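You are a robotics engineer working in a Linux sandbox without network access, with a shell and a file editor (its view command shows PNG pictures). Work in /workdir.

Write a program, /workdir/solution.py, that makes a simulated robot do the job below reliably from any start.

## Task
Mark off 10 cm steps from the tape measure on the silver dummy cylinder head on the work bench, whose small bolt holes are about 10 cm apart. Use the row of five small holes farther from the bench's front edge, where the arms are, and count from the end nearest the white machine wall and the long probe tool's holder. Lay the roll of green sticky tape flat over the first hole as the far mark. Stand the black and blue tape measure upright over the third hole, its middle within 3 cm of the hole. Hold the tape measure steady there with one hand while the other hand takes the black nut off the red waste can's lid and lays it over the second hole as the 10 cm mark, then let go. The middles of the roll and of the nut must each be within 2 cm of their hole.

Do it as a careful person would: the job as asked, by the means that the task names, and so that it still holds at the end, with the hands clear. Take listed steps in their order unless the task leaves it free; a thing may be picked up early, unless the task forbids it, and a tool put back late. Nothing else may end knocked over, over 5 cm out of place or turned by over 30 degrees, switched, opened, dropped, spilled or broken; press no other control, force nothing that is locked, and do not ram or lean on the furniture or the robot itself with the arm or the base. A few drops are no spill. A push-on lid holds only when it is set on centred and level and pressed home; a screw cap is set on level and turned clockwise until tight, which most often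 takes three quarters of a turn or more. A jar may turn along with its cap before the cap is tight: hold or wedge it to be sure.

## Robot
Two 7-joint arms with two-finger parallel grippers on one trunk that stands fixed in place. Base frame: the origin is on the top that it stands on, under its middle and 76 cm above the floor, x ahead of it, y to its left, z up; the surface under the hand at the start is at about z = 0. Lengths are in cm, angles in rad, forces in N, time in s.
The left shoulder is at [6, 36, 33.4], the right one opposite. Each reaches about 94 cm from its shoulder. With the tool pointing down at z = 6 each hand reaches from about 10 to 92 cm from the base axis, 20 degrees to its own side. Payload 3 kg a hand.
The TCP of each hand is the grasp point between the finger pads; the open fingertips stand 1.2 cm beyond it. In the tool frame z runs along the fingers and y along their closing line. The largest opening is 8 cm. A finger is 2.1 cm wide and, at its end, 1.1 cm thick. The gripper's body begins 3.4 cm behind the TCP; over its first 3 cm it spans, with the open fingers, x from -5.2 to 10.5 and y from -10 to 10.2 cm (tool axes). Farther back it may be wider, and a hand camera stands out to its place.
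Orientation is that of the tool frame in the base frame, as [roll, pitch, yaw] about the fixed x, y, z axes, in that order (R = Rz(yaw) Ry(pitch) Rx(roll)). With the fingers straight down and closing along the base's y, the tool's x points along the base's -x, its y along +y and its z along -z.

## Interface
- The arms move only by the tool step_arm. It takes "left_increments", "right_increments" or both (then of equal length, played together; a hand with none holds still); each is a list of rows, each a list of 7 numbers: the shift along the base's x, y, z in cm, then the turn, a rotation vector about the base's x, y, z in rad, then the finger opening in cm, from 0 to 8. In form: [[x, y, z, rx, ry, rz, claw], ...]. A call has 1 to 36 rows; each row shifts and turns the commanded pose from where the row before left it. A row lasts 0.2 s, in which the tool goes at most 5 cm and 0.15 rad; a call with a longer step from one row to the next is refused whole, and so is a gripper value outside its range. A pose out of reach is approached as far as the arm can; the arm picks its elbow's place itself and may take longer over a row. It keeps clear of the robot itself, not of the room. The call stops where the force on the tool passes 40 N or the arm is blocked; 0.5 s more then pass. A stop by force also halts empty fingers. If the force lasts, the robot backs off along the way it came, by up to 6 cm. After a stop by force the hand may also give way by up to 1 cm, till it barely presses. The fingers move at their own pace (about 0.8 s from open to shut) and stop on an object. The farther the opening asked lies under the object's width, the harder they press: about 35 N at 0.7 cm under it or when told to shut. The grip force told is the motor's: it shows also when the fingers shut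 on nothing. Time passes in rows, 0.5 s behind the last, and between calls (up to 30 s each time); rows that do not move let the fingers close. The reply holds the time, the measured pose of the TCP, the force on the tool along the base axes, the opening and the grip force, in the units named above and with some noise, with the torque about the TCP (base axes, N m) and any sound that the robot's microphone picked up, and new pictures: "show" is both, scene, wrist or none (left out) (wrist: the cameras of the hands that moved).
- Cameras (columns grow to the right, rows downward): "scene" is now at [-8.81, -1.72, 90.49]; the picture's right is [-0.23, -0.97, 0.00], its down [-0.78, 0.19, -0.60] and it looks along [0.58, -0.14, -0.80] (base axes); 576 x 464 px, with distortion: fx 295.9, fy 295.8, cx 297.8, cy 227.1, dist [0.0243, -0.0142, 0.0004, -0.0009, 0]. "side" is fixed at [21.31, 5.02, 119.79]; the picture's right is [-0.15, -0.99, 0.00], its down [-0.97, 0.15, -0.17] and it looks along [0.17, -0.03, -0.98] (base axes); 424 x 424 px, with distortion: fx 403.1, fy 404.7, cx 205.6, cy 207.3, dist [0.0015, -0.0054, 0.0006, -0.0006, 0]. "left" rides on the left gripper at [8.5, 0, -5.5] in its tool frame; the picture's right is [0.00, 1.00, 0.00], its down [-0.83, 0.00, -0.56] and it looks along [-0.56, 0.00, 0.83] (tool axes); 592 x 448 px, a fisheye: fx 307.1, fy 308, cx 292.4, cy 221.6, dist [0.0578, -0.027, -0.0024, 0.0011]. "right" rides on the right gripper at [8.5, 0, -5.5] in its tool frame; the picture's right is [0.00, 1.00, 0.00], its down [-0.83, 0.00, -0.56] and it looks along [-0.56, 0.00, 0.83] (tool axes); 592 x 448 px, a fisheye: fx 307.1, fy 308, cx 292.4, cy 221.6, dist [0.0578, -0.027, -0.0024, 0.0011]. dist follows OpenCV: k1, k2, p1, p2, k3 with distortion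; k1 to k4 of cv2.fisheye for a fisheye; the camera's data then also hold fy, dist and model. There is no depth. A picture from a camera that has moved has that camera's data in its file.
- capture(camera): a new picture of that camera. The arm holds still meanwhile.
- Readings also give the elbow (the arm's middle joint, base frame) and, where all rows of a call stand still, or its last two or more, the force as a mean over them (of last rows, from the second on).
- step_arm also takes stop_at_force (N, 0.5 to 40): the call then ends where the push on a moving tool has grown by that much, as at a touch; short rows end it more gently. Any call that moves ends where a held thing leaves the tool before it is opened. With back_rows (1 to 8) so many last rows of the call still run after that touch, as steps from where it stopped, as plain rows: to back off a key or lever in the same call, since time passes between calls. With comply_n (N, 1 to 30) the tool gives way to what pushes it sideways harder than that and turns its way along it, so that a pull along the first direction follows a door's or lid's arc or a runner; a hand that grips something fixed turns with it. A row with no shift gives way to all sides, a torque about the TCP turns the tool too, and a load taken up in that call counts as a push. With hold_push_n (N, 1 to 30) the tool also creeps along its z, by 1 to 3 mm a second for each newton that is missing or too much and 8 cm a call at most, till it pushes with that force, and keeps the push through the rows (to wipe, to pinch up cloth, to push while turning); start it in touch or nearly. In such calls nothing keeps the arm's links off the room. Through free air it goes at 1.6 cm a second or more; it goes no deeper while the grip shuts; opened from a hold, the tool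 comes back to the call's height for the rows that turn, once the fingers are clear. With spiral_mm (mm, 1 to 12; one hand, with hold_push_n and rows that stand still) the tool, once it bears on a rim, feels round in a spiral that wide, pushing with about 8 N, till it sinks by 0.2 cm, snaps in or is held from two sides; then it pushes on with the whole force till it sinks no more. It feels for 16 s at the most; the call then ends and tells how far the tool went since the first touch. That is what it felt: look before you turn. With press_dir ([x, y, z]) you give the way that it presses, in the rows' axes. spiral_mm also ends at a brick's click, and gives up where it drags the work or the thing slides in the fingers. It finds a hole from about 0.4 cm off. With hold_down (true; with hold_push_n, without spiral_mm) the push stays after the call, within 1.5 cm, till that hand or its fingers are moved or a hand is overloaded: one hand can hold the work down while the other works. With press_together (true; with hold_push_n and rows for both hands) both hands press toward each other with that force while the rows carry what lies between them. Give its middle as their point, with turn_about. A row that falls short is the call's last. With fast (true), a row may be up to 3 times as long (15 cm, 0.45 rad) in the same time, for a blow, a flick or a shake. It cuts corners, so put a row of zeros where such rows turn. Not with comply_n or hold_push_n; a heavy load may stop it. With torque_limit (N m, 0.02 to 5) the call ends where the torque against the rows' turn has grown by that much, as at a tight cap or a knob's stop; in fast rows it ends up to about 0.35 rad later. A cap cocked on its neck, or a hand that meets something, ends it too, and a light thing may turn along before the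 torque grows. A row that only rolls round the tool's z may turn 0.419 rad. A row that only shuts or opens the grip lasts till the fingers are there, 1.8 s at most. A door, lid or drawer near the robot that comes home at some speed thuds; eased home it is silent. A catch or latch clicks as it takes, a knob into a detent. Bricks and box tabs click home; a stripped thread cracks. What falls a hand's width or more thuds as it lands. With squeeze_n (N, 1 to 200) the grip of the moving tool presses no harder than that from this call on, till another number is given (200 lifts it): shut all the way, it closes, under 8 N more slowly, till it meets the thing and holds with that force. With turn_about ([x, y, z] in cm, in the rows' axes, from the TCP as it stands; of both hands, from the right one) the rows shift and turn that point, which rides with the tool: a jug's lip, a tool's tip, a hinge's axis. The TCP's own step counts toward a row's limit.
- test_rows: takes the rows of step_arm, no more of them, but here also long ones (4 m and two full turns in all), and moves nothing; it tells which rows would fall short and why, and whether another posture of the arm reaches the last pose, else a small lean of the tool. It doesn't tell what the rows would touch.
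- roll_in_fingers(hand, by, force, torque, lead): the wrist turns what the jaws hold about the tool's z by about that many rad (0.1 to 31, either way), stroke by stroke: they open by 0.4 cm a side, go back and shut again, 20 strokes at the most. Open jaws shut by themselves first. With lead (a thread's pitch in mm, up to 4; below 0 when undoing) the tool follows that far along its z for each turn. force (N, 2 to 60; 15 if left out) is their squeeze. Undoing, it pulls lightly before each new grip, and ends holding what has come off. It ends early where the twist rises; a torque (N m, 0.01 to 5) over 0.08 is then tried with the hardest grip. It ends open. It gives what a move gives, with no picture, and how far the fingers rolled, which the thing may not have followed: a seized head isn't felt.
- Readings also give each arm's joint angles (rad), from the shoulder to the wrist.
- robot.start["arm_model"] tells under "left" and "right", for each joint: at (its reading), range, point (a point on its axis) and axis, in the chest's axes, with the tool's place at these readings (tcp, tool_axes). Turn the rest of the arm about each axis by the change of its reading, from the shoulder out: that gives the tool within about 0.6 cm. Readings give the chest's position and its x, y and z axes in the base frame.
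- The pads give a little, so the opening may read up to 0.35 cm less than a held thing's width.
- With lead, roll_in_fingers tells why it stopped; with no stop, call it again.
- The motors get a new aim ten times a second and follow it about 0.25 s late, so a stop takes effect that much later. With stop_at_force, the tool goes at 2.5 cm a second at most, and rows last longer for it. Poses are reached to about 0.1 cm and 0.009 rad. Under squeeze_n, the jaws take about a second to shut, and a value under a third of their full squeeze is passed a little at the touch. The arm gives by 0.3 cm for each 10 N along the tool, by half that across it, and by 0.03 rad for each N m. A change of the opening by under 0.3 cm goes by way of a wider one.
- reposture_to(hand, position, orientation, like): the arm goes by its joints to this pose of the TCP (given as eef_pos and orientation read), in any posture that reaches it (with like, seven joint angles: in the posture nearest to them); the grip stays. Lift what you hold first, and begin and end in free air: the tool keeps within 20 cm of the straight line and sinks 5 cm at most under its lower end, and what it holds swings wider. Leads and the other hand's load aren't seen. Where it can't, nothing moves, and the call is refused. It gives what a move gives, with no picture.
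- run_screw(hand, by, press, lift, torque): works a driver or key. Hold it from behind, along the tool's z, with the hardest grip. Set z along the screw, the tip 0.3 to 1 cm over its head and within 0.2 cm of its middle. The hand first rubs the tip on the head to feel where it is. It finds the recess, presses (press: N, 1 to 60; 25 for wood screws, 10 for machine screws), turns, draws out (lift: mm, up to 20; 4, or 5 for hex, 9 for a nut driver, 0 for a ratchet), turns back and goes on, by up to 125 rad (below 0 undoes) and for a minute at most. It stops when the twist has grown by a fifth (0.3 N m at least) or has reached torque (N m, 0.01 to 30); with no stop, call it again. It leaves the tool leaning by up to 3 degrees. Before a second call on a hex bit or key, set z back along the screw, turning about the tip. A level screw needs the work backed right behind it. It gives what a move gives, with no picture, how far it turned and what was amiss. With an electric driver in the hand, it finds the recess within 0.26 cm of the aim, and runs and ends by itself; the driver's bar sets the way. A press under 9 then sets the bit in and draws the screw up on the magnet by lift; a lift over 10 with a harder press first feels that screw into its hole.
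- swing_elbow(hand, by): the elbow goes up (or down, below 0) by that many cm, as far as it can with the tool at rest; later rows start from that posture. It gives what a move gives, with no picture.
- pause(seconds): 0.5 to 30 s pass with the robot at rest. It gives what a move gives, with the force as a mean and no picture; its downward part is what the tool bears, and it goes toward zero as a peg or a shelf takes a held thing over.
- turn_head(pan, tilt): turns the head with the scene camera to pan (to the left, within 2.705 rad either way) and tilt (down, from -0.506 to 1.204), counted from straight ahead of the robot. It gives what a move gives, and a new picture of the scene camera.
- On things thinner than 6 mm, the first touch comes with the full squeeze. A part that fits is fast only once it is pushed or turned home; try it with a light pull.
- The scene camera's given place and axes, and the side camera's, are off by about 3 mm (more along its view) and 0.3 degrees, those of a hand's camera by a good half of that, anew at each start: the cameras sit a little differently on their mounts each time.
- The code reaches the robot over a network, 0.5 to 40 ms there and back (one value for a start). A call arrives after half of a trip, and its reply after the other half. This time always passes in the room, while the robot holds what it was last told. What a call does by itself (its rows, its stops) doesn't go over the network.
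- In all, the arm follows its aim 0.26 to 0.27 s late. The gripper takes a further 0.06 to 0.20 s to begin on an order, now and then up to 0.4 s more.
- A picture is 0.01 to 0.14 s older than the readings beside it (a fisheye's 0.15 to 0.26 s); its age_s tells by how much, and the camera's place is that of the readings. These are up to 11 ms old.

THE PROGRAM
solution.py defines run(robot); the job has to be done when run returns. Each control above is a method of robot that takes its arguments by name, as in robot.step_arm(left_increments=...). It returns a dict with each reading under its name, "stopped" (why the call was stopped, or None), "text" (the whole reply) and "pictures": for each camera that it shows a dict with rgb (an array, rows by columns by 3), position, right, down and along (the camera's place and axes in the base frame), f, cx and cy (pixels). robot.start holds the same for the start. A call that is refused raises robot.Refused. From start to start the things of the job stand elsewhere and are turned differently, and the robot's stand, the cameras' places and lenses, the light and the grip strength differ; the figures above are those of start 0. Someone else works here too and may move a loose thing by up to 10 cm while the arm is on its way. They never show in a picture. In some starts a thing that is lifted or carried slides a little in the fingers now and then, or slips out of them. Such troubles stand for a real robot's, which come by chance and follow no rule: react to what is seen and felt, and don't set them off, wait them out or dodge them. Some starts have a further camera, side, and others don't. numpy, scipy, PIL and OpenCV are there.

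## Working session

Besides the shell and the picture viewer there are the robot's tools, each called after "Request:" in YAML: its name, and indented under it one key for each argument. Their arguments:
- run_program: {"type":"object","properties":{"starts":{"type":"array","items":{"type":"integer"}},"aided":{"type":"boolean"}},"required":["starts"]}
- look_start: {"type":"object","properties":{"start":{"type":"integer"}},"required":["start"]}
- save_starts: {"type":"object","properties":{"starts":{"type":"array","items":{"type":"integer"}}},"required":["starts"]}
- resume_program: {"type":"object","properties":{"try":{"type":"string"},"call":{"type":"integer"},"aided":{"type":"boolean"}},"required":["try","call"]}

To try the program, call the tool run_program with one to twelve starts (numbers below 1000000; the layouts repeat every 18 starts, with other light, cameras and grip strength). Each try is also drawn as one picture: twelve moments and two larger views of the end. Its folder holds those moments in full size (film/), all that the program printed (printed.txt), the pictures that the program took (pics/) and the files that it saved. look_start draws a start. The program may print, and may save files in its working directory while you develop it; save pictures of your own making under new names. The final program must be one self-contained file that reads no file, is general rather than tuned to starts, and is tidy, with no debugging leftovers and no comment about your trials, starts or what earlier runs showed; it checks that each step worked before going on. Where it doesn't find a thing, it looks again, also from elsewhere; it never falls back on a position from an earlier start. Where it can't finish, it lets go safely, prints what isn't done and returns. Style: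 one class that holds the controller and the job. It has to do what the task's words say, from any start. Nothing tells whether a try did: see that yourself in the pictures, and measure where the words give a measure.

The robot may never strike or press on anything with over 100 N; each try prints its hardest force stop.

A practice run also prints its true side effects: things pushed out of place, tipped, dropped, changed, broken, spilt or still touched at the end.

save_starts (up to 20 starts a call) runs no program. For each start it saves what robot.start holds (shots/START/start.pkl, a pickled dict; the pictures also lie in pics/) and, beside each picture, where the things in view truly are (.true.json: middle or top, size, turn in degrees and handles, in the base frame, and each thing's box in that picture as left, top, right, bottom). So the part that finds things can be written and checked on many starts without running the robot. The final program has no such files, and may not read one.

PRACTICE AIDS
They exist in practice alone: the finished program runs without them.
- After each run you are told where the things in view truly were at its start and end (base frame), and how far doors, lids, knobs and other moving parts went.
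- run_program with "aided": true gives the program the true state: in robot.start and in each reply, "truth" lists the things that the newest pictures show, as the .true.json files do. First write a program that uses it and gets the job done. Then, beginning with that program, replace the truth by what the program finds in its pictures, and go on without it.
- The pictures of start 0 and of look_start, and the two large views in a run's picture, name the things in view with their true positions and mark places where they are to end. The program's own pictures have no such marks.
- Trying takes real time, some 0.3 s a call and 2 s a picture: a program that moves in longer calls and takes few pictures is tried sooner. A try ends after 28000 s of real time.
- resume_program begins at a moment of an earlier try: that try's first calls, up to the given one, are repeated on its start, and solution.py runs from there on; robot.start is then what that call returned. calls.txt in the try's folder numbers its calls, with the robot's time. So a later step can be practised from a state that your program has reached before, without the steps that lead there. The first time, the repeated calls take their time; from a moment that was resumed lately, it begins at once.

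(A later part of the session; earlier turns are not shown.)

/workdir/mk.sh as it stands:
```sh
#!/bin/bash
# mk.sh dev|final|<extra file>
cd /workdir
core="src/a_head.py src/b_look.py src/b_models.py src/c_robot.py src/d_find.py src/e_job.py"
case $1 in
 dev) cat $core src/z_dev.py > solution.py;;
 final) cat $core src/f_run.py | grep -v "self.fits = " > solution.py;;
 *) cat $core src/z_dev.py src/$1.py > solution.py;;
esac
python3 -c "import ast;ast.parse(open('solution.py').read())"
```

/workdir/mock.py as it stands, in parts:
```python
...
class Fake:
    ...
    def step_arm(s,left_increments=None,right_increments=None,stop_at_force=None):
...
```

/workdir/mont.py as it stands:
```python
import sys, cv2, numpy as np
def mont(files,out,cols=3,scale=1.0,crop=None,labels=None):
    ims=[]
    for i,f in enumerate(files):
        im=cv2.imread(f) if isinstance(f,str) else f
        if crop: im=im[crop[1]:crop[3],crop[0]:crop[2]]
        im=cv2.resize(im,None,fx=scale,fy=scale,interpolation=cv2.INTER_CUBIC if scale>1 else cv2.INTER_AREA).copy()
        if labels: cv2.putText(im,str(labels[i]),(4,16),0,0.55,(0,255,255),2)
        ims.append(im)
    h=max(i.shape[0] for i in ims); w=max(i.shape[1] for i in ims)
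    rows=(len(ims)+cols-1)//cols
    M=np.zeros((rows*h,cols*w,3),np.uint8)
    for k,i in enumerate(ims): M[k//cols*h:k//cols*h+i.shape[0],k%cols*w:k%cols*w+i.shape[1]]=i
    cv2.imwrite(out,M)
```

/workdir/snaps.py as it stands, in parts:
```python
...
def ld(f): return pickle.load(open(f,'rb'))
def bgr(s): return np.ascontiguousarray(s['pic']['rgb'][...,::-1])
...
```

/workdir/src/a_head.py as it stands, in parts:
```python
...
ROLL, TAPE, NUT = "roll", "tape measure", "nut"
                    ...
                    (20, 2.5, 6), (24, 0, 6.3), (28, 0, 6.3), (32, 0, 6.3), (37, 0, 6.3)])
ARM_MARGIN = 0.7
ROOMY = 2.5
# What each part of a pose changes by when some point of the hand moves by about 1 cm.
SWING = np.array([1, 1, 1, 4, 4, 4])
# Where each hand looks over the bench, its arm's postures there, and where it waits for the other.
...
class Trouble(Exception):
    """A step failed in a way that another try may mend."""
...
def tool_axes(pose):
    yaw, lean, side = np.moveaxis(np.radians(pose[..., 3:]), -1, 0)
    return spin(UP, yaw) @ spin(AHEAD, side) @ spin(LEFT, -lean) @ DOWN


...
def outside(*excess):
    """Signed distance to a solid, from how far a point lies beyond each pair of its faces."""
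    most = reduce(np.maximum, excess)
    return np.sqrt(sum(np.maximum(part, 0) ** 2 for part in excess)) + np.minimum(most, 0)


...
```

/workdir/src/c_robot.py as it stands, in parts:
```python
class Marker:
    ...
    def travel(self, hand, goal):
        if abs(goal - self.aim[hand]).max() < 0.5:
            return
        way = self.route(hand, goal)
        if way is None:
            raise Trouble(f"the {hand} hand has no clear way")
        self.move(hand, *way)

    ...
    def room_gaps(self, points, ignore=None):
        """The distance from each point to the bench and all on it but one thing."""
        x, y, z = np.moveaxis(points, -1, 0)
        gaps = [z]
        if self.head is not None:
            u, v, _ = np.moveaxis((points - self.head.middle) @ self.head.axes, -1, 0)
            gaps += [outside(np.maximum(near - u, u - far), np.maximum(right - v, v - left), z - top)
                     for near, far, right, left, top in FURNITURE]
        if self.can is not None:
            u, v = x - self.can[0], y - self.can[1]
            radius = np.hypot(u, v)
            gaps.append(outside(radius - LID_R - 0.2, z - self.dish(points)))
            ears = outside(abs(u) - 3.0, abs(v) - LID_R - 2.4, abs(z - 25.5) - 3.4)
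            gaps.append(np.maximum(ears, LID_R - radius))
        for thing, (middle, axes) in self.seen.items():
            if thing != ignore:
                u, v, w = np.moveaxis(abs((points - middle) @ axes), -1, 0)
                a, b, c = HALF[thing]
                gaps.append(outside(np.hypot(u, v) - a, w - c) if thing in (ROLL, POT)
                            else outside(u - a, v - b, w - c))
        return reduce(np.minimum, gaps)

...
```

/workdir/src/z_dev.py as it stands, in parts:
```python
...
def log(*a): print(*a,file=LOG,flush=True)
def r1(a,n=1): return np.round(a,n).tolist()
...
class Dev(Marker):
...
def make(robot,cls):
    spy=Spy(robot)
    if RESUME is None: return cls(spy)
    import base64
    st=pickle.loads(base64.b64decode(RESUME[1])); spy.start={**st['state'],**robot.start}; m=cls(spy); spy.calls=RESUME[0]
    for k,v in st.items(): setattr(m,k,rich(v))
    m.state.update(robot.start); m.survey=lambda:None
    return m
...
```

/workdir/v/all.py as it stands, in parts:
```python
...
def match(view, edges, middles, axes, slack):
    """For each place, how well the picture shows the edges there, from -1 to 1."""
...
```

```bash
cd /workdir && python3 - <<'E'
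p='src/c_robot.py'; s=open(p).read()
s=s.replace('''        """The distance from each point to the bench and all on it but one thing."""
        x, y, z = np.moveaxis(points, -1, 0)
        gaps = [z]
''','''        """The distance from each point to the robot's mast, the bench and all on it but one thing."""
        x, y, z = np.moveaxis(points, -1, 0)
        gaps = [outside(x - MAST_AHEAD, abs(y) - MAST_SIDE), z]
''')
open(p,'w').write(s)
p='src/a_head.py'; s=open(p).read()
s=s.replace('''ARM_MARGIN = 0.7
''','''ARM_MARGIN = 0.7
# How far the room reaches that the robot keeps free round the mast of its head.
MAST_AHEAD, MAST_SIDE = 3.0, 2.5
''')
open(p,'w').write(s)
E
cat > src/z_nook.py <<'E'


class Nook(Dev):
    done=False
    def put(s,hand,spot):
        if s.done or s.held[hand].thing!=ROLL: return Dev.put(s,hand,spot)
        s.done=True; rng=np.random.default_rng(int(abs(s.robot.start['left_eef_pos'][0]*s.robot.start['right_eef_pos'][1])*1000))
        p=s.head.middle+(rng.uniform(6.5,8.5),rng.uniform(6.8,8.3),1.5)
        p[:2]-=(tool_axes(np.r_[p,0,s.aim[hand][4],0])@s.held[hand].place.middle)[:2]
        s.travel(hand,np.r_[p,0,s.aim[hand][4],0]); s.claw[hand]=8.0
        s.state.update(s.robot.step_arm(**{hand+'_increments':[[0,0,0,0,0,0,8]]*6})); s.held.pop(hand); s.clues[ROLL]=p; s.attempt=None
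        log('FUMBLE',r1(p)); raise Trouble('dropped')
    def missing(s):
        r=Dev.missing(s); s.inspected=True; return [t for t in r if t==ROLL]
def run(robot):
    m=make(robot,Nook); m.run()
    print('END t',m.state['t'],'cpu %.0f'%time.process_time(),'hole1',m.head and r1(m.head.middle))
E
./mk.sh z_nook; OMP_NUM_THREADS=1 timeout 500 python3 mock.py 0 3 7 | cut -c1-700
```

```text
Done: the roll, the nut and the tape measure mark the first three holes.
0 r8s | roll r6.1[85, 0, 0] 2.8/1.5 1s ->[0, 0, 0] [[46, 14, 4], [49, 6, 5], [49, 3, 8], [50, 1, 11], [42, -4, 18], [38, -11, 15]] top18 1.5/3.1 18s r6s | tape r3.2[90, 0, 0] 2.3/0.8 1s ->[90, 0, 0] [[56, -16, 7], [59, -18, 10], [52, -20, 14], [48, -29, 19], [46, -30, 19], [38, -30, 19]] top19 0.8/2.5 20s [out] | tape r3.2[90, 18, 0] 4.3/2.6 1s r3s | nut l1.6[-59, 4, 0] 1.7/1.7 1s z27.57 ->[-90, 4, 0] [[46, 32, 30], [45, 30, 34], [44, 14, 32], [49, -8, 18], [50, -21, 16], [38, -21, 15]] top34 1.4/1.6 23s T86 least 0.8
Done: the roll, the nut and the tape measure mark the first three holes.
3 r7s | roll r6.1[-14, 0, 0] 1.0/1.0 17s ->[-5, 0, 0] [[56, 20, 4], [51, 11, 12], [51, 9, 14], [49, 7, 14], [47, 0, 19], [38, -6, 15]] top19 1.0/3.1 20s r6s | tape r3.2[90, 0, 0] 2.5/2.2 1s ->[90, 0, 0] [[55, -19, 7], [54, -18, 11], [50, -20, 13], [49, -25, 18], [46, -26, 19], [38, -26, 19]] top19 2.0/3.4 20s [out] | tape r3.2[90, 18, 0] 3.9/2.5 1s r3s | nut l1.6[-59, 4, 0] 3.1/1.9 1s z27.57 ->[-90, 4, 0] [[48, 35, 30], [48, 35, 34], [48, 18, 34], [49, 1, 16], [50, -16, 16], [38, -16, 15]] top34 2.5/1.6 21s T102 least 1.0
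Done: the roll, the nut and the tape measure mark the first three holes.
7 r8s | roll r6.1[81, -5, 0] 1.4/1.1 2s ->[10, -5, 0] [[48, 16, 4], [49, 11, 12], [51, 6, 16], [50, 1, 18], [47, -2, 19], [38, -6, 15]] top19 1.5/3.1 17s r19s | tape r3.2[90, 0, 0] 4.2/4.7 1s ->[90, 0, 0] [[59, -31, 7], [56, -29, 10], [54, -28, 11], [48, -27, 18], [44, -26, 19], [38, -26, 19]] top19 2.5/3.3 15s [out] | tape r3.2[90, 18, 0] 3.9/2.5 0s r2s | nut l1.6[-59, 4, 0] 3.8/1.9 1s z27.57 ->[-90, 4, 0] [[48, 35, 30], [48, 35, 34], [48, 20, 33], [50, 1, 17], [50, -16, 16], [38, -16, 15]] top34 2.5/1.6 19s T89 least 1.1
```

Request:
run_program:
  starts: [60,61,62,63]
  aided: true

```text
start 60: the program ran to its end; ended at 258 s after 65 calls; force stops 0; side effects: insulating tape tipped; picture: runs/022_start60/film.png
truly, at the start (base frame, cm): insulating tape middle [54.0, 7.7, 1.0], turned 48.0 degrees; dummy head on the bench middle [33.0, -26.7, 8.3], turned -90.0 degrees; tape measure middle [59.8, -11.1, 3.3], turned -90.0 degrees; black nut middle [48.1, 32.0, 26.4], turned -65.0 degrees; waste can lid middle [47.0, 33.3, 27.5], turned to -0.0 degrees (shut 0.0, open 98.0); probe tool slide switch middle [21.8, 14.7, 25.6], slid to 0.0 (shut 0.0, open 1.2); red waste can middle [47.0, 33.8, 13.7], turned -90.0 degrees; probe tool zero button middle [21.8, 10.3, 25.6], slid to -0.0 (shut 0.0, open 0.4); setting bar middle [50.0, -27.4, 0.8], turned -89.0 degrees
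truly, at the end (base frame, cm): insulating tape middle [37.7, -6.5, 12.4], turned -126.0 degrees; dummy head on the bench middle [33.0, -26.7, 8.3], turned -90.0 degrees; tape measure middle [59.8, -11.1, 3.3], turned -90.0 degrees; black nut middle [48.1, 32.0, 26.4], turned -65.0 degrees; waste can lid middle [47.0, 33.3, 27.5], turned to -0.0 degrees (shut 0.0, open 98.0); probe tool slide switch middle [21.8, 14.7, 25.6], slid to 0.0 (shut 0.0, open 1.2); probe tool zero button middle [21.8, 10.3, 25.6], slid to -0.0 (shut 0.0, open 0.4); multi-probe tool middle [23.1, 23.5, 21.4], turned -90.0 degrees; red waste can middle [47.0, 33.8, 13.7], turned -90.0 degrees; fourth probe middle [22.0, 13.9, 8.5], slid to -0.0 (shut 0.0, open 1.4); third probe middle [22.0, 23.5, 8.5], slid to -0.0 (shut 0.0, open 1.4); head bolt middle [40.0, -56.8, 7.7], turned 2.0 degrees; head bolt middle [35.0, -56.8, 7.7], turned -21.0 degrees; fifth probe middle [22.0, 4.3, 8.5], slid to -0.0 (shut 0.0, open 1.4); sponge middle [35.0, 14.6, 1.6]; head bolt middle [30.0, -56.8, 7.7], turned -44.0 degrees
truly, parts that move: waste can lid turns from 0 (shut) to 98 (open) degrees: -0 at the start, -0 to -0 on the way, -0 at the end; probe tool slide switch slides from 0 (shut) to 12 (open) mm: 0 at the start, 0 to 0 on the way, 0 at the end; probe tool zero button slides from 0 (shut) to 4 (open) mm: -0 at the start, -0 to -0 on the way, -0 at the end; right seat foot slides from 0 (shut) to 3 (open) mm: -0 at the start, -0 to -0 on the way, -0 at the end; fourth probe slides from 0 (shut) to 14 (open) mm: -0 at the start, -0 to -0 on the way, -0 at the end; third probe slides from 0 (shut) to 14 (open) mm: -0 at the start, -0 to -0 on the way, -0 at the end; fifth probe slides from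 0 (shut) to 14 (open) mm: -0 at the start, -0 to -0 on the way, -0 at the end; second probe slides from 0 (shut) to 14 (open) mm: -0 at the start, -0 to -0 on the way, -0 at the end
Trying again: dropped.
Trying again: the fingers missed the roll.
Done: the roll, the nut and the tape measure mark the first three holes.
END t 258.1 cpu 130 hole1 [37.6, -6.5, 11.4]

start 61: the program ran to its end; ended at 331 s after 80 calls; force stops 0; side effects: none; picture: runs/022_start61/film.png
truly, at the start (base frame, cm): insulating tape middle [47.8, 16.3, 1.0], turned -79.0 degrees; dummy head on the bench middle [33.0, -26.7, 8.3], turned -90.0 degrees; tape measure middle [58.9, -31.1, 3.3], turned -90.0 degrees; black nut middle [48.1, 34.3, 26.4], turned -65.0 degrees; probe tool zero button middle [21.8, 10.3, 25.6], slid to -0.0 (shut 0.0, open 0.4); probe tool slide switch middle [21.8, 14.7, 25.6], slid to 0.0 (shut 0.0, open 1.2); waste can lid middle [47.0, 35.6, 27.5], turned to -0.0 degrees (shut 0.0, open 98.0); multi-probe tool middle [23.1, 23.5, 21.4], turned -90.0 degrees; fifth probe middle [22.0, 4.3, 8.5], slid to -0.0 (shut 0.0, open 1.4)
truly, at the end (base frame, cm): insulating tape middle [37.5, -6.3, 12.4], turned 16.0 degrees; dummy head on the bench middle [33.0, -26.7, 8.3], turned -90.0 degrees; tape measure middle [58.9, -31.1, 3.3], turned -90.0 degrees; black nut middle [48.1, 34.3, 26.4], turned -65.0 degrees; waste can lid middle [47.0, 35.6, 27.5], turned to -0.0 degrees (shut 0.0, open 98.0); probe tool slide switch middle [21.8, 14.7, 25.6], slid to 0.0 (shut 0.0, open 1.2); probe tool zero button middle [21.8, 10.3, 25.6], slid to -0.0 (shut 0.0, open 0.4); multi-probe tool middle [23.1, 23.5, 21.4], turned -90.0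 degrees; red waste can middle [47.0, 36.1, 13.7], turned -90.0 degrees; fourth probe middle [22.0, 13.9, 8.5], slid to -0.0 (shut 0.0, open 1.4); third probe middle [22.0, 23.5, 8.5], slid to -0.0 (shut 0.0, open 1.4); head bolt middle [40.0, -56.8, 7.7], turned 2.0 degrees; head bolt middle [35.0, -56.8, 7.7], turned -21.0 degrees; fifth probe middle [22.0, 4.3, 8.5], slid to -0.0 (shut 0.0, open 1.4); steel oil pot middle [39.9, 7.7, 3.0], turned -81.0 degrees; left seat foot middle [22.0, 37.9, 13.0], slid to -0.0 (shut 0.0, open 0.3)
truly, parts that move: probe tool zero button slides from 0 (shut) to 4 (open) mm: -0 at the start, -0 to -0 on the way, -0 at the end; probe tool slide switch slides from 0 (shut) to 12 (open) mm: 0 at the start, 0 to 0 on the way, 0 at the end; waste can lid turns from 0 (shut) to 98 (open) degrees: -0 at the start, -0 to -0 on the way, -0 at the end; fifth probe slides from 0 (shut) to 14 (open) mm: -0 at the start, -0 to -0 on the way, -0 at the end; fourth probe slides from 0 (shut) to 14 (open) mm: -0 at the start, -0 to -0 on the way, -0 at the end; third probe slides from 0 (shut) to 14 (open) mm: -0 at the start, -0 to -0 on the way, -0 at the end; second probe slides from 0 (shut) to 14 (open) mm: -0 at the start, -0 to -0 on the way, -0 at the end; left seat foot slides from 0 (shut) to 3 (open) mm: -0 at the start, -0 to -0 on the way, -0 at the end
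Trying again: dropped.
Trying again: there was no room to grip the roll.
Trying again: the fingers missed the roll.
Done: the roll, the nut and the tape measure mark the first three holes.
END t 330.9 cpu 191 hole1 [37.4, -6.4, 11.4]

start 62: the program ran to its end; ended at 436 s after 126 calls; force stops 0; side effects: none; picture: runs/022_start62/film.png
truly, at the start (base frame, cm): insulating tape middle [59.8, 5.1, 1.0], turned -94.0 degrees; dummy head on the bench middle [33.0, -26.7, 8.3], turned -90.0 degrees; tape measure middle [58.4, -37.2, 3.3], turned -90.0 degrees; black nut middle [48.1, 34.8, 26.4], turned -65.0 degrees; probe tool zero button middle [21.8, 10.3, 25.6], slid to -0.0 (shut 0.0, open 0.4); waste can lid middle [47.0, 36.1, 27.5], turned to -0.0 degrees (shut 0.0, open 98.0); probe tool slide switch middle [21.8, 14.7, 25.6], slid to 0.0 (shut 0.0, open 1.2); multi-probe tool middle [23.1, 23.5, 21.4], turned -90.0 degrees; right seat foot middle [22.0, 9.1, 13.0], slid to -0.0 (shut 0.0, open 0.3); steel oil pot middle [40.0, 7.4, 3.0], turned -90.0 degrees; red waste can middle [47.0, 36.6, 13.7], turned -90.0 degrees; fifth probe middle [22.0, 4.3, 8.5], slid to -0.0 (shut 0.0, open 1.4); fourth probe middle [22.0, 13.9, 8.5], slid to -0.0 (shut 0.0, open 1.4); sponge middle [35.0, 17.4, 1.6]
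truly, at the end (base frame, cm): insulating tape middle [37.7, -6.2, 12.4], turned -84.0 degrees; dummy head on the bench middle [33.0, -26.7, 8.3], turned -90.0 degrees; tape measure middle [58.4, -37.2, 3.3], turned -90.0 degrees; black nut middle [48.1, 34.8, 26.4], turned -65.0 degrees; probe tool slide switch middle [21.8, 14.7, 25.6], slid to 0.0 (shut 0.0, open 1.2); waste can lid middle [47.0, 36.1, 27.5], turned to -0.0 degrees (shut 0.0, open 98.0); probe tool zero button middle [21.8, 10.3, 25.6], slid to -0.0 (shut 0.0, open 0.4); multi-probe tool middle [23.1, 23.5, 21.4], turned -90.0 degrees; right seat foot middle [22.0, 9.1, 13.0], slid to -0.0 (shut 0.0, open 0.3); red waste can middle [47.0, 36.6, 13.7], turned -90.0 degrees; fourth probe middle [22.0, 13.9, 8.5], slid to -0.0 (shut 0.0, open 1.4); third probe middle [22.0, 23.5, 8.5], slid to -0.0 (shut 0.0, open 1.4); head bolt middle [40.0, -56.8, 7.7], turned 2.0 degrees; head bolt middle [35.0, -56.8, 7.7], turned -21.0 degrees; fifth probe middle [22.0, 4.3, 8.5], slid to -0.0 (shut 0.0, open 1.4); steel oil pot middle [39.3, 8.1, 3.0], turned -84.0 degrees
truly, parts that move: probe tool zero button slides from 0 (shut) to 4 (open) mm: -0 at the start, -0 to -0 on the way, -0 at the end; waste can lid turns from 0 (shut) to 98 (open) degrees: -0 at the start, -0 to -0 on the way, -0 at the end; probe tool slide switch slides from 0 (shut) to 12 (open) mm: 0 at the start, 0 to 0 on the way, 0 at the end; right seat foot slides from 0 (shut) to 3 (open) mm: -0 at the start, -0 to -0 on the way, -0 at the end; fifth probe slides from 0 (shut) to 14 (open) mm: -0 at the start, -0 to -0 on the way, -0 at the end; fourth probe slides from 0 (shut) to 14 (open) mm: -0 at the start, -0 to -0 on the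 way, -0 at the end; third probe slides from 0 (shut) to 14 (open) mm: -0 at the start, -0 to -0 on the way, -0 at the end; left seat foot slides from 0 (shut) to 3 (open) mm: -0 at the start, -0 to -0 on the way, -0 at the end
Trying again: dropped.
Trying again: there was no room to grip the roll.
Trying again: the roll is no longer where it was.
Trying again: there was no room to grip the roll.
Trying again: there was no room to grip the roll.
Done: the roll, the nut and the tape measure mark the first three holes.
END t 435.9 cpu 181 hole1 [37.6, -6.5, 11.4]

start 63: the program ran to its end; ended at 195 s after 50 calls; force stops 0; side effects: insulating tape tipped; picture: runs/022_start63/film.png
truly, at the start (base frame, cm): insulating tape middle [52.6, 10.0, 1.0], turned 68.0 degrees; dummy head on the bench middle [33.0, -26.7, 8.3], turned -90.0 degrees; tape measure middle [60.1, -38.0, 3.3], turned -90.0 degrees; black nut middle [48.1, 33.5, 26.4], turned -65.0 degrees; waste can lid middle [47.0, 34.8, 27.5], turned to -0.0 degrees (shut 0.0, open 98.0); probe tool zero button middle [21.8, 10.3, 25.6], slid to -0.0 (shut 0.0, open 0.4); probe tool slide switch middle [21.8, 14.7, 25.6], slid to 0.0 (shut 0.0, open 1.2); multi-probe tool middle [23.1, 23.5, 21.4], turned -90.0 degrees; red waste can middle [47.0, 35.3, 13.7], turned -90.0 degrees; right seat foot middle [22.0, 9.1, 13.0], slid to -0.0 (shut 0.0, open 0.3); steel oil pot middle [40.0, 6.1, 3.0], turned -90.0 degrees
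truly, at the end (base frame, cm): insulating tape middle [37.5, -6.6, 12.4], turned -6.0 degrees; dummy head on the bench middle [33.0, -26.7, 8.3], turned -90.0 degrees; tape measure middle [60.1, -38.0, 3.3], turned -90.0 degrees; black nut middle [48.1, 33.5, 26.4], turned -65.0 degrees; waste can lid middle [47.0, 34.8, 27.5], turned to -0.0 degrees (shut 0.0, open 98.0); probe tool slide switch middle [21.8, 14.7, 25.6], slid to 0.0 (shut 0.0, open 1.2); probe tool zero button middle [21.8, 10.3, 25.6], slid to -0.0 (shut 0.0, open 0.4); multi-probe tool middle [23.1, 23.5, 21.4], turned -90.0 degrees; red waste can middle [47.0, 35.3, 13.7], turned -90.0 degrees; fourth probe middle [22.0, 13.9, 8.5], slid to -0.0 (shut 0.0, open 1.4); third probe middle [22.0, 23.5, 8.5], slid to -0.0 (shut 0.0, open 1.4); head bolt middle [40.0, -56.8, 7.7], turned 2.0 degrees; head bolt middle [35.0, -56.8, 7.7], turned -21.0 degrees; fifth probe middle [22.0, 4.3, 8.5], slid to -0.0 (shut 0.0, open 1.4); left seat foot middle [22.0, 37.9, 13.0], slid to -0.0 (shut 0.0, open 0.3); sponge middle [35.0, 16.1, 1.6]
truly, parts that move: waste can lid turns from 0 (shut) to 98 (open) degrees: -0 at the start, -0 to -0 on the way, -0 at the end; probe tool zero button slides from 0 (shut) to 4 (open) mm: -0 at the start, -0 to -0 on the way, -0 at the end; probe tool slide switch slides from 0 (shut) to 12 (open) mm: 0 at the start, 0 to 0 on the way, 0 at the end; right seat foot slides from 0 (shut) to 3 (open) mm: -0 at the start, -0 to -0 on the way, -0 at the end; fourth probe slides from 0 (shut) to 14 (open) mm: -0 at the start, -0 to -0 on the way, -0 at the end; third probe slides from 0 (shut) to 14 (open) mm: -0 at the start, -0 to -0 on the way, -0 at the end; fifth probe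 slides from 0 (shut) to 14 (open) mm: -0 at the start, -0 to -0 on the way, -0 at the end; left seat foot slides from 0 (shut) to 3 (open) mm: -0 at the start, -0 to -0 on the way, -0 at the end
Trying again: dropped.
Done: the roll, the nut and the tape measure mark the first three holes.
END t 195.2 cpu 110 hole1 [37.5, -6.6, 11.4]
```

```bash
cd /workdir && for s in 60 61 62 63; do echo == $s; grep -v "^  t" runs/022_start$s/log.txt | sed -n '/FUMBLE/,$p' | cut -c1-150; done; grep -l "find.* roll .*tilt 1[5-8][0-9]$" runs/*/log.txt; echo; grep -l "find.* nut .*tilt 1[5-8][0-9]$" runs/*/log.txt; cat snaps.py
```

```text
== 60
FUMBLE [44.6, 1.5, 12.9]
TROUBLE dropped
STEP call 23 t 95.2 missing ['roll'] steady False cpu 55
 choose right roll [42.96, 0.12, 21.24, 40.0, 6.0, 0.0] [[44.0, 2.0, 19.0, 0.0], [44.0, 1.0, 19.0, 8.0], [44.0, 1.0, 20.0, 16.0], [43.0, 1.0, 20.0, 24
 find#5 roll 0.95/0.57 [53.92, -1.25, 0.9] yaw -5 tilt 0 | err [-0.08, -0.15, -0.1] yaw 16.0 tilt 180
STEP call 26 t 101.0 missing ['roll'] steady False cpu 58
 choose right roll [53.92, -1.25, 1.5, -15.44, 0.0, 0.0] [[41.0, -34.0, 42.0, -0.0], [44.0, -28.0, 36.0, -3.0], [46.0, -21.0, 29.0, -6.0], [49.0, -14.
 find#6 roll 1.02/0.22 [53.93, -1.08, 0.9] yaw -13 tilt 0 | err [-0.07, 0.02, -0.1] yaw 16.0 tilt 180
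 find#7 roll 1.02/0.28 [53.96, -1.04, 0.9] yaw 2 tilt 0 | err [-0.04, 0.06, -0.1] yaw 16.0 tilt 180
TROUBLE the fingers missed the roll
STEP call 39 t 140.5 missing ['roll'] steady False cpu 69
 choose right roll [54.23, -1.13, 1.57, 161.82, -5.0, 0.0] [[54.0, -1.0, 18.0, -16.0], [51.0, -2.0, 18.0, -10.0], [51.0, -2.0, 17.0, -9.0], [50.0, -3.
 find#8 roll 1.03/0.24 [54.09, -1.02, 0.9] yaw -3 tilt 0 | err [0.09, 0.08, -0.1] yaw 16.0 tilt 180
 find#9 roll 1.03/0.26 [54.09, -1.05, 0.9] yaw 7 tilt 0 | err [0.09, 0.05, -0.1] yaw 16.0 tilt 180
 choose right roll [37.4, -6.55, 13.0, 19.72, -4.7, 0.0] [[54.0, -1.0, 4.0, 162.0], [54.0, -4.0, 13.0, 167.0], [52.0, -5.0, 16.0, 163.0], [51.0, -6.0,
 find#10 roll 1.02/0.41 [37.56, -6.46, 12.3] yaw 13 tilt 0 | err [-0.14, 0.04, -0.1] yaw -126.0 tilt 180
STEP call 58 t 232.6 missing [] steady False cpu 120
 find#11 roll 1.01/0.41 [37.54, -6.44, 12.3] yaw 18 tilt 0 | err [-0.16, 0.06, -0.1] yaw -126.0 tilt 180
 find#11 tape measure 0.51/0.10 [59.51, -11.25, 3.37] yaw -89 tilt 0 | err [-0.29, -0.15, 0.07] yaw -90.0 tilt 1
 find#11 nut 0.65/0.56 [28.3, -15.89, 11.78] yaw -8 tilt 0 | err [-19.8, -47.89, -14.62] yaw -65.0 tilt 0
== 61
FUMBLE [45.0, 1.5, 12.9]
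TROUBLE dropped
STEP call 24 t 104.5 missing ['roll'] steady False cpu 60
 choose right roll [42.84, 1.54, 21.24, 0.0, 6.0, 0.0] [[45.0, 1.0, 19.0, 0.0], [45.0, 2.0, 19.0, 0.0], [44.0, 2.0, 20.0, 0.0], [44.0, 2.0, 20.0, 0.0]
 find#5 roll 0.86/0.41 [44.85, 1.52, 0.9] yaw 3 tilt 0 | err [-0.25, 0.02, -0.1] yaw -165.0 tilt 0
STEP call 27 t 108.1 missing ['roll'] steady False cpu 64
 choose right roll [44.88, 1.71, 2.62, 90.0, -10.0, 20.0] [[43.0, 2.0, 21.0, 0.0], [44.0, 2.0, 19.0, 18.0], [45.0, 2.0, 17.0, 36.0], [46.0, 3.0, 15.0,
 find#6 roll 0.99/0.31 [45.11, 1.48, 0.9] yaw -0 tilt 0 | err [0.01, -0.02, -0.1] yaw -165.0 tilt 0
 find#7 roll 0.71/0.22 [45.12, 1.52, 0.9] yaw 6 tilt 0 | err [0.02, 0.02, -0.1] yaw -165.0 tilt 0
TROUBLE there was no room to grip the roll
STEP call 39 t 150.0 missing ['roll'] steady False cpu 74
 choose right roll [45.9, 2.19, 21.24, 80.0, 6.0, 0.0] [[49.0, 6.0, 17.0, 90.0], [47.0, 6.0, 17.0, 90.0], [46.0, 4.0, 18.0, 85.0], [45.0, 5.0, 20.0, 8
 find#8 roll 0.93/0.29 [46.03, 3.94, 0.9] yaw -15 tilt 0 | err [0.03, -0.16, -0.1] yaw -163.0 tilt 0
STEP call 43 t 164.0 missing ['roll'] steady False cpu 85
 choose right roll [46.46, 4.06, 1.67, 14.81, -15.0, 0.0] [[46.0, 2.0, 21.0, 80.0], [46.0, 3.0, 19.0, 67.0], [47.0, 3.0, 17.0, 54.0], [48.0, 4.0, 15.0
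 find#9 roll 0.99/0.40 [45.9, 4.05, 0.9] yaw -16 tilt 0 | err [-0.1, -0.05, -0.1] yaw -163.0 tilt 0
 find#10 roll 0.85/0.26 [45.84, 4.03, 1.21] yaw 20 tilt 2 | err [-0.16, -0.07, 0.21] yaw -163.0 tilt 0
TROUBLE the fingers missed the roll
STEP call 53 t 199.6 missing ['roll'] steady False cpu 98
 choose right roll [46.51, 4.25, 2.04, 199.67, 15.0, -2.44] [[50.0, 5.0, 17.0, 15.0], [49.0, 5.0, 17.0, 16.0], [49.0, 4.0, 16.0, 18.0], [49.0, 4.0, 17
 find#11 roll 0.96/0.36 [46.27, 4.34, 1.09] yaw -6 tilt 1 | err [0.27, 0.24, 0.09] yaw -163.0 tilt 0
 find#12 roll 0.98/0.27 [46.19, 4.32, 1.09] yaw -5 tilt 1 | err [0.19, 0.22, 0.09] yaw -163.0 tilt 0
 choose right roll [36.78, -6.61, 13.07, 19.93, 15.74, 0.0] [[47.0, 5.0, 4.0, 200.0], [48.0, 4.0, 11.0, 195.0], [50.0, 3.0, 17.0, 18.0], [49.0, -2.0, 
 find#13 roll 1.02/0.47 [37.39, -6.31, 12.3] yaw -3 tilt 0 | err [-0.11, -0.01, -0.1] yaw 16.0 tilt 0
STEP call 73 t 307.4 missing [] steady False cpu 182
 find#14 roll 1.02/0.42 [37.32, -6.15, 12.3] yaw 15 tilt 0 | err [-0.18, 0.15, -0.1] yaw 16.0 tilt 0
 find#14 tape measure 0.69/0.11 [58.75, -31.37, 3.37] yaw -91 tilt 0 | err [-0.15, -0.27, 0.07] yaw -90.0 tilt 1
 find#14 nut 0.64/0.56 [28.22, -15.87, 11.78] yaw 0 tilt 0 | err [-19.88, -50.17, -14.62] yaw -65.0 tilt 0
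== 62
FUMBLE [44.0, 1.8, 12.9]
TROUBLE dropped
STEP call 24 t 100.2 missing ['roll'] steady False cpu 60
 choose right roll [41.88, 1.76, 21.24, 0.0, 6.0, 0.0] [[42.0, 2.0, 19.0, 0.0], [42.0, 2.0, 19.0, 0.0], [42.0, 2.0, 20.0, 0.0], [42.0, 2.0, 20.0, 0.0]
 find#5 roll 0.81/0.47 [44.14, 1.72, 0.9] yaw 33 tilt 0 | err [-0.16, -0.08, -0.1] yaw -89.0 tilt 0
STEP call 27 t 103.8 missing ['roll'] steady False cpu 63
 choose left roll [44.21, 1.9, 2.62, -105.0, 10.0, -20.0] [[42.0, 27.0, 55.0, 0.0], [43.0, 22.0, 46.0, -21.0], [44.0, 17.0, 37.0, -42.0], [45.0, 12.0,
 find#6 roll 0.96/0.26 [44.25, 2.02, 0.9] yaw 43 tilt 0 | err [-0.05, 0.22, -0.1] yaw -89.0 tilt 0
 find#7 roll 0.67/0.27 [44.16, 1.84, 0.61] yaw 33 tilt 1 | err [-0.14, 0.04, -0.39] yaw -89.0 tilt 0
TROUBLE there was no room to grip the roll
STEP call 43 t 156.8 missing ['roll'] steady False cpu 76
 choose left roll [45.81, 6.79, 21.24, -100.0, 6.0, 0.0] [[49.0, 6.0, 16.0, -105.0], [48.0, 6.0, 16.0, -105.0], [47.0, 6.0, 17.0, -106.0], [47.0, 7.0,
 find#8 roll 0.77/0.39 [45.24, 4.78, 0.9] yaw -6 tilt 0 | err [-0.06, 0.28, -0.1] yaw -88.0 tilt 0
STEP call 47 t 171.8 missing ['roll'] steady False cpu 88
 choose right roll [45.26, 4.8, 2.51, -45.0, 0.0, -20.0] [[42.0, -45.0, 52.0, 0.0], [43.0, -35.0, 44.0, -9.0], [44.0, -24.0, 36.0, -18.0], [45.0, -14.
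 find#9 roll 0.76/0.22 [45.17, 4.53, 0.9] yaw 13 tilt 0 | err [-0.13, 0.03, -0.1] yaw -88.0 tilt 0
 find#10 roll NOT 0.24/0.14 [45.22, 4.55, 0.9] yaw 2 tilt 0 | err [-0.08, 0.05, -0.1] yaw -88.0 tilt 0
TROUBLE the roll is no longer where it was
STEP call 60 t 215.2 missing ['roll'] steady False cpu 101
 choose right roll [43.16, 3.81, 21.24, 20.0, 6.0, 0.0] [[49.0, 8.0, 17.0, -45.0], [48.0, 7.0, 18.0, -32.0], [47.0, 6.0, 19.0, -19.0], [45.0, 6.0, 19.
 find#11 roll 0.81/0.49 [45.24, 4.46, 0.9] yaw 2 tilt 0 | err [-0.06, -0.04, -0.1] yaw -88.0 tilt 0
STEP call 64 t 223.9 missing ['roll'] steady False cpu 105
 choose right roll [45.6, 4.56, 2.41, 15.0, -20.0, 0.0] [[43.0, 4.0, 21.0, 20.0], [44.0, 4.0, 19.0, 19.0], [45.0, 4.0, 17.0, 18.0], [46.0, 5.0, 15.0, 
 find#12 roll 0.97/0.28 [45.15, 4.5, 0.9] yaw 1 tilt 0 | err [-0.15, 0.0, -0.1] yaw -88.0 tilt 0
 find#13 roll 0.69/0.25 [45.24, 4.49, 0.9] yaw 28 tilt 0 | err [-0.06, -0.01, -0.1] yaw -88.0 tilt 0
TROUBLE there was no room to grip the roll
STEP call 77 t 266.7 missing ['roll'] steady False cpu 118
 choose right roll [44.57, 0.86, 21.24, 20.0, 6.0, 0.0] [[50.0, 2.0, 17.0, 15.0], [50.0, 2.0, 17.0, 15.0], [50.0, 2.0, 18.0, 17.0], [48.0, 2.0, 19.0, 
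 find#14 roll 0.93/0.60 [46.44, 1.91, 0.9] yaw -11 tilt 0 | err [-0.16, -0.09, -0.1] yaw -84.0 tilt 0
STEP call 81 t 280.3 missing ['roll'] steady False cpu 128
 choose right roll [46.71, 1.91, 2.49, 225.0, 10.0, -10.0] [[45.0, 1.0, 21.0, 20.0], [46.0, 1.0, 19.0, 61.0], [46.0, 1.0, 17.0, 102.0], [47.0, 1.0, 15
 find#15 roll 0.99/0.25 [46.54, 2.07, 0.9] yaw -16 tilt 0 | err [-0.06, 0.07, -0.1] yaw -84.0 tilt 0
 find#16 roll 0.72/0.33 [46.53, 2.01, 0.9] yaw 3 tilt 0 | err [-0.07, 0.01, -0.1] yaw -84.0 tilt 0
TROUBLE there was no room to grip the roll
STEP call 94 t 327.6 missing ['roll'] steady False cpu 139
 choose right roll [47.67, 1.79, 21.24, 220.0, -6.0, 0.0] [[52.0, 3.0, 17.0, 225.0], [51.0, 2.0, 17.0, 223.0], [49.0, 2.0, 18.0, 223.0], [49.0, 1.0, 1
 find#17 roll 0.96/0.31 [49.29, 2.94, 0.9] yaw -3 tilt 0 | err [0.09, 0.14, -0.1] yaw -81.0 tilt 0
STEP call 98 t 340.8 missing ['roll'] steady False cpu 149
 choose right roll [49.37, 2.95, 1.62, 7.41, -10.0, 0.0] [[41.0, -34.0, 42.0, -0.0], [43.0, -27.0, 36.0, 1.0], [45.0, -19.0, 29.0, 3.0], [47.0, -12.0,
 find#18 roll 1.02/0.16 [49.1, 2.77, 0.9] yaw 10 tilt 0 | err [-0.1, -0.03, -0.1] yaw -81.0 tilt 0
 find#19 roll 0.99/0.22 [49.08, 2.78, 1.12] yaw 163 tilt 180 | err [-0.12, -0.02, 0.12] yaw -81.0 tilt 0
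 choose right roll [37.67, -6.45, 13.0, 4.74, -10.05, 0.0] [[49.0, 3.0, 4.0, 7.0], [51.0, 5.0, 8.0, 11.0], [49.0, 2.0, 13.0, 6.0], [48.0, 2.0, 16.0, 7
 find#20 roll 1.01/0.41 [37.56, -6.27, 12.3] yaw 8 tilt 0 | err [-0.14, -0.07, -0.1] yaw -84.0 tilt 0
STEP call 119 t 413.9 missing [] steady False cpu 173
 find#21 roll 1.01/0.45 [37.57, -6.16, 12.3] yaw 8 tilt 0 | err [-0.13, 0.04, -0.1] yaw -84.0 tilt 0
 find#21 tape measure 0.58/0.10 [58.22, -37.72, 3.37] yaw -93 tilt 0 | err [-0.18, -0.52, 0.07] yaw -90.0 tilt 1
 find#21 nut 0.60/0.59 [28.27, -15.93, 11.78] yaw -8 tilt 0 | err [-19.83, -50.73, -14.62] yaw -65.0 tilt 0
== 63
FUMBLE [44.9, 1.5, 12.9]
TROUBLE dropped
STEP call 23 t 94.4 missing ['roll'] steady False cpu 54
 choose right roll [42.79, 1.45, 21.24, 0.0, 6.0, 0.0] [[45.0, 1.0, 19.0, 0.0], [45.0, 1.0, 19.0, 0.0], [44.0, 1.0, 20.0, 0.0], [44.0, 1.0, 20.0, 0.0]
 find#5 roll 0.92/0.40 [48.82, -1.17, 1.63] yaw 2 tilt 15 | err [0.02, -0.17, -0.17] yaw -4.0 tilt 164
STEP call 26 t 98.2 missing ['roll'] steady False cpu 59
 choose right roll [48.95, -1.04, 2.75, 1.35, -15.0, -14.59] [[43.0, 1.0, 21.0, 0.0], [47.0, 1.0, 19.0, 0.0], [48.0, 2.0, 17.0, 5.0], [50.0, 2.0, 13.0
 find#6 roll 1.01/0.13 [48.81, -1.15, 1.63] yaw 16 tilt 15 | err [0.01, -0.15, -0.17] yaw -4.0 tilt 164
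 find#7 roll 0.98/0.18 [48.74, -1.08, 2.0] yaw 108 tilt 163 | err [-0.06, -0.08, 0.2] yaw -4.0 tilt 164
 choose right roll [37.63, -6.63, 13.51, 0.16, -15.29, 0.0] [[49.0, -1.0, 6.0, 1.0], [50.0, -1.0, 13.0, 9.0], [49.0, 0.0, 16.0, 8.0], [48.0, -0.0, 17.
 find#8 roll 1.03/0.42 [37.49, -6.81, 12.3] yaw -17 tilt 0 | err [-0.01, -0.21, -0.1] yaw -6.0 tilt 180
STEP call 43 t 167.8 missing [] steady False cpu 98
 find#9 roll 1.02/0.43 [37.43, -6.67, 12.3] yaw -18 tilt 0 | err [-0.07, -0.07, -0.1] yaw -6.0 tilt 180
 find#9 tape measure 0.68/0.12 [60.26, -38.4, 3.37] yaw -88 tilt 0 | err [0.16, -0.4, 0.07] yaw -90.0 tilt 1
 find#9 nut 0.63/0.55 [28.38, -16.13, 11.78] yaw -2 tilt 0 | err [-19.72, -49.63, -14.62] yaw -65.0 tilt 0
runs/022_start60/log.txt
runs/022_start63/log.txt

runs/010_start19/log.txt
import pickle,glob,numpy as np,cv2
from mont import mont
def ld(f): return pickle.load(open(f,'rb'))
def bgr(s): return np.ascontiguousarray(s['pic']['rgb'][...,::-1])
if __name__=='__main__':
    import sys
    fs=sys.argv[3:]
    mont([bgr(ld(f)) for f in fs],sys.argv[1],cols=int(sys.argv[2]),labels=[f[5:].replace('snap','').replace('.pkl','') for f in fs])
```

```bash
cd /workdir && python3 - <<'E'
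import re,glob,numpy as np
for d in sorted(glob.glob('runs/0[12][0-9]_*')):
    if int(d[5:8])<13: continue
    try: L=open(d+'/log.txt').read().split('\n')
    except: continue
    o=[]
    for l in L:
        m=re.match(r' find#(\d+) nut (NOT )?([\d.-]+)/([\d.-]+) (\[[^]]*\]) yaw (\S+) tilt (\d+)( \| err (\[[^]]*\]))?',l)
        if not m: continue
        p=eval(m[5]); e=np.linalg.norm(eval(m[9])) if m[9] else -1
        where='H' if 11<p[2]<14 else 'L' if p[2]>20 else 'b'
        o.append('%s%s%s/%s%s'%('!' if m[2] else '',where,m[3][1:] if m[3][0]=='0' else m[3],m[4][1:],'(FALSE#%s)'%m[1] if e>1.5 else '?' if e<0 else ''))
    print(d[5:],*o)
E
```

```text
013_start19 H.84/.42? H.78/.42? H.85/.44? H.66/.35? H.89/.38? H.87/.40? H.87/.38? H.87/.40? H.86/.38? H.87/.39? H.87/.39? H.86/.37? H.87/.39? H.87/.39? H.87/.38? H.87/.39? H.87/.39? H.86/.39? H.87/.40? H.87/.40? H.87/.39?
014_start22 L.75/.43 L.87/.31 L.97/.51 b.82/.34 b.86/.26 b.87/.21 H.89/.45 H.85/.60
014_start23 L.74/.46
014_start24 L.80/.45 L.88/.35 L.98/.33 b.74/.25 b.80/.26 b.67/.36 b.90/.31 b.89/.31 b.89/.31 b.89/.32 b.89/.34 b.87/.34 b.89/.34 b.88/.32 b.89/.34 b.90/.32 b.89/.33 b.89/.32 b.90/.33 b.90/.35 b.87/.34
014_start25 L.80/.46 L.89/.29 L.96/.50 b.74/.38 b.69/.26 b.71/.24 H.90/.61 H.80/.61
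014_start26 L.81/.45 L.89/.34 L.95/.51 b.70/.22 b.76/.23 b.79/.29 !b.49/.28 b.75/.23 b.79/.28 b.52/.28 b.69/.24 b.81/.26 b.53/.17 b.71/.26 b.80/.28 b.54/.29 b.72/.22 b.82/.30 b.59/.18 b.65/.25 b.81/.25 b.55/.30 b.78/.34 b.79/.33 b.61/.26 !b.38/.30 b.82/.40 b.72/.25 b.73/.25 b.79/.21 b.72/.27
014_start27 L.77/.45 L.83/.30 L.97/.31 b.83/.29 b.77/.24 b.62/.34 b.76/.31 b.79/.24 b.63/.33 b.80/.20 b.83/.26 b.67/.33 H.91/.30 H.82/.55
015_start28 L.85/.46 L.88/.39 L.91/.40 L.97/.33 H.92/.58 H.93/.58
015_start29 L.80/.48 L.88/.30 L1.01/.24 H.91/.46 H.93/.62
015_start30 L.79/.41 L.83/.38 L.89/.50 L.87/.38 L.89/.51 H.85/.51 H.88/.61
015_start31 L.81/.47 L.63/.16 L.76/.23 H.88/.53 H.82/.63
015_start32 L.78/.50 L.87/.30 L.98/.30 H.88/.61 H.85/.62
015_start33 L.71/.48 L.87/.37 L.93/.30 b.85/.35 b.86/.34 b.88/.22 b.92/.25 b.90/.30 b.91/.39 b.85/.23 H.90/.34 H.93/.45 H.89/.48 H.84/.36 H.82/.62
015_start34 L.80/.48 L.89/.35 L.99/.33 H.91/.61 H.90/.60
015_start35 L.75/.50 L.76/.27 L.77/.19 L.85/.35 L1.00/.34 b.76/.27 b.89/.27 b.94/.21 b.93/.24 b.84/.24 b.85/.20 b.94/.39 b.95/.23 b.95/.27 b.90/.35 b.90/.35 b.92/.27 b.94/.27 b.77/.25 b.82/.17 b.88/.36 b.90/.28 b.94/.33 b.94/.33 H.91/.40 H.95/.35 H.91/.45 H.80/.35 H.91/.61
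015_start36 L.72/.30 L.82/.36 L.91/.33 H.86/.57 H.86/.64
015_start37 L.75/.43 L.86/.28 L.99/.31 H.92/.60 H.93/.65
015_start38 L.80/.44 L.83/.25 L.98/.34 H.88/.46 H.89/.61
015_start39 L.75/.44 L.84/.18 L.96/.52 H.86/.49 H.93/.62
016_start37 L.84/.30 L.92/.46 H.92/.61 H.94/.64
018_start52 L.78/.38 L.87/.21 L.97/.45 b.68/.37 b.76/.33 b.80/.19 b.76/.27 b.84/.20 b.69/.25 H.87/.52 H.88/.59
018_start53 L.73/.29 L.84/.34 L.94/.35 L.76/.31 L.76/.56 b.85/.35 b.64/.32 b.79/.27 H.86/.46 H.91/.59
018_start54 L.78/.37 L.85/.25 L.98/.18 b.76/.19 b.82/.27 !b.20/.20(FALSE#27) b.69/.32 b.69/.37 b.62/.32 b.67/.41 b.68/.48 b.72/.32 b.70/.55 b.62/.39 b.78/.34 b.82/.35 b.60/.29 H.88/.42 H.92/.64
018_start55 L.74/.41
018_start56 L.83/.39 L.87/.22 L.98/.34 b.89/.38 b.83/.39 b.87/.30 b.76/.24 b.83/.22 H.85/.48 H.86/.60
018_start57 L.79/.39 L.84/.17 L.98/.34 b.89/.35 b.85/.27 b.86/.29 H.91/.61 H.89/.61
018_start58 L.85/.43
018_start59 L.77/.42 L.84/.34 L.94/.44 b.91/.33 !b.37/.20 b.90/.20 b.86/.43 b.72/.23 H.81/.36 H.82/.60
019_start55 L.89/.34 L.97/.33 H.92/.48 H.94/.61
020_start52
021_start52
022_start60 L.77/.41 H.65/.56(FALSE#11)
022_start61 L.83/.37 H.64/.56(FALSE#14)
022_start62 L.75/.38 H.60/.59(FALSE#21)
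022_start63 L.75/.40 H.63/.55(FALSE#9)
```

```bash
cd /workdir && cat > t34.py <<'E'
from snaps import *
fs=['runs/022_start60/snap007.pkl','runs/022_start60/snap009.pkl','runs/022_start60/snap004.pkl','runs/022_start63/snap007.pkl','runs/022_start63/snap008.pkl','runs/022_start63/snap004.pkl']
ims=[]
for f in fs:
    s=ld(f); b=s['truth']['insulating tape']['box']; cx,cy=(b[0]+b[2])//2,(b[1]+b[3])//2; r=130
    im=cv2.copyMakeBorder(bgr(s),r,r,r,r,cv2.BORDER_CONSTANT)[int(cy):int(cy)+2*r,int(cx):int(cx)+2*r]
    im=np.uint8(255*(im/255.)**0.6)
    ims.append(cv2.resize(im,(400,400),interpolation=cv2.INTER_CUBIC))
mont(ims,'v/flip.png',cols=3,labels=[f[9:]+' tilt %s'%ld(f)['truth']['insulating tape'].get('tilt') for f in fs])
print(ld(fs[0])['truth']['insulating tape'])
E
python3 t34.py
```

```text
Traceback (most recent call last):
  File "/workdir/t34.py", line 5, in <module>
    s=ld(f); b=s['truth']['insulating tape']['box']; cx,cy=(b[0]+b[2])//2,(b[1]+b[3])//2; r=130
               ~~~~~~~~~~~~~~~~~~~~~~~~~~~~~^^^^^^^
KeyError: 'box'
```

View /workdir/v/flip.png

```text
The path /workdir/v/flip.png does not exist. Please provide a valid path.
```

```bash
cd /workdir && python3 - <<'E'
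from snaps import *
print(ld('runs/022_start60/snap007.pkl')['truth']['insulating tape'])
E
sed -i "s/\['box'\]/['in_picture'] if 0 else [v for k,v in s['truth']['insulating tape'].items() if 'box' in k or 'pix' in k][0]/" t34.py; cat > t34.py <<'E'
from snaps import *
fs=['runs/022_start60/snap007.pkl','runs/022_start60/snap009.pkl','runs/022_start60/snap004.pkl','runs/022_start63/snap007.pkl','runs/022_start63/snap008.pkl','runs/022_start63/snap004.pkl']
ims=[]
for f in fs:
    s=ld(f); p=s['pic']; c=np.array(s['truth']['insulating tape']['centre'])-p['position']; x,y,z=c@p['right'],c@p['down'],c@p['along']; rr=np.hypot(x,y); a=np.arctan2(rr,z)
    cx,cy=p['cx']+p['f']*a*x/rr,p['cy']+p['f']*a*y/rr; r=100
    im=cv2.copyMakeBorder(bgr(s),r,r,r,r,cv2.BORDER_CONSTANT)[int(cy):int(cy)+2*r,int(cx):int(cx)+2*r]
    im=np.uint8(255*(im/255.)**0.6)
    ims.append(cv2.resize(im,(400,400),interpolation=cv2.INTER_CUBIC))
mont(ims,'v/flip.png',cols=3,labels=[f[9:]+' tilt %s'%ld(f)['truth']['insulating tape'].get('tilt') for f in fs])
E
python3 t34.py
```

```text
{'name': 'insulating tape', 'centre': [54.0, -1.1, 1.0], 'size': [6.2, 6.2, 1.9], 'yaw': 16.0, 'tilt': 180, 'foot_top_z': [0.0, 1.9]}
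```

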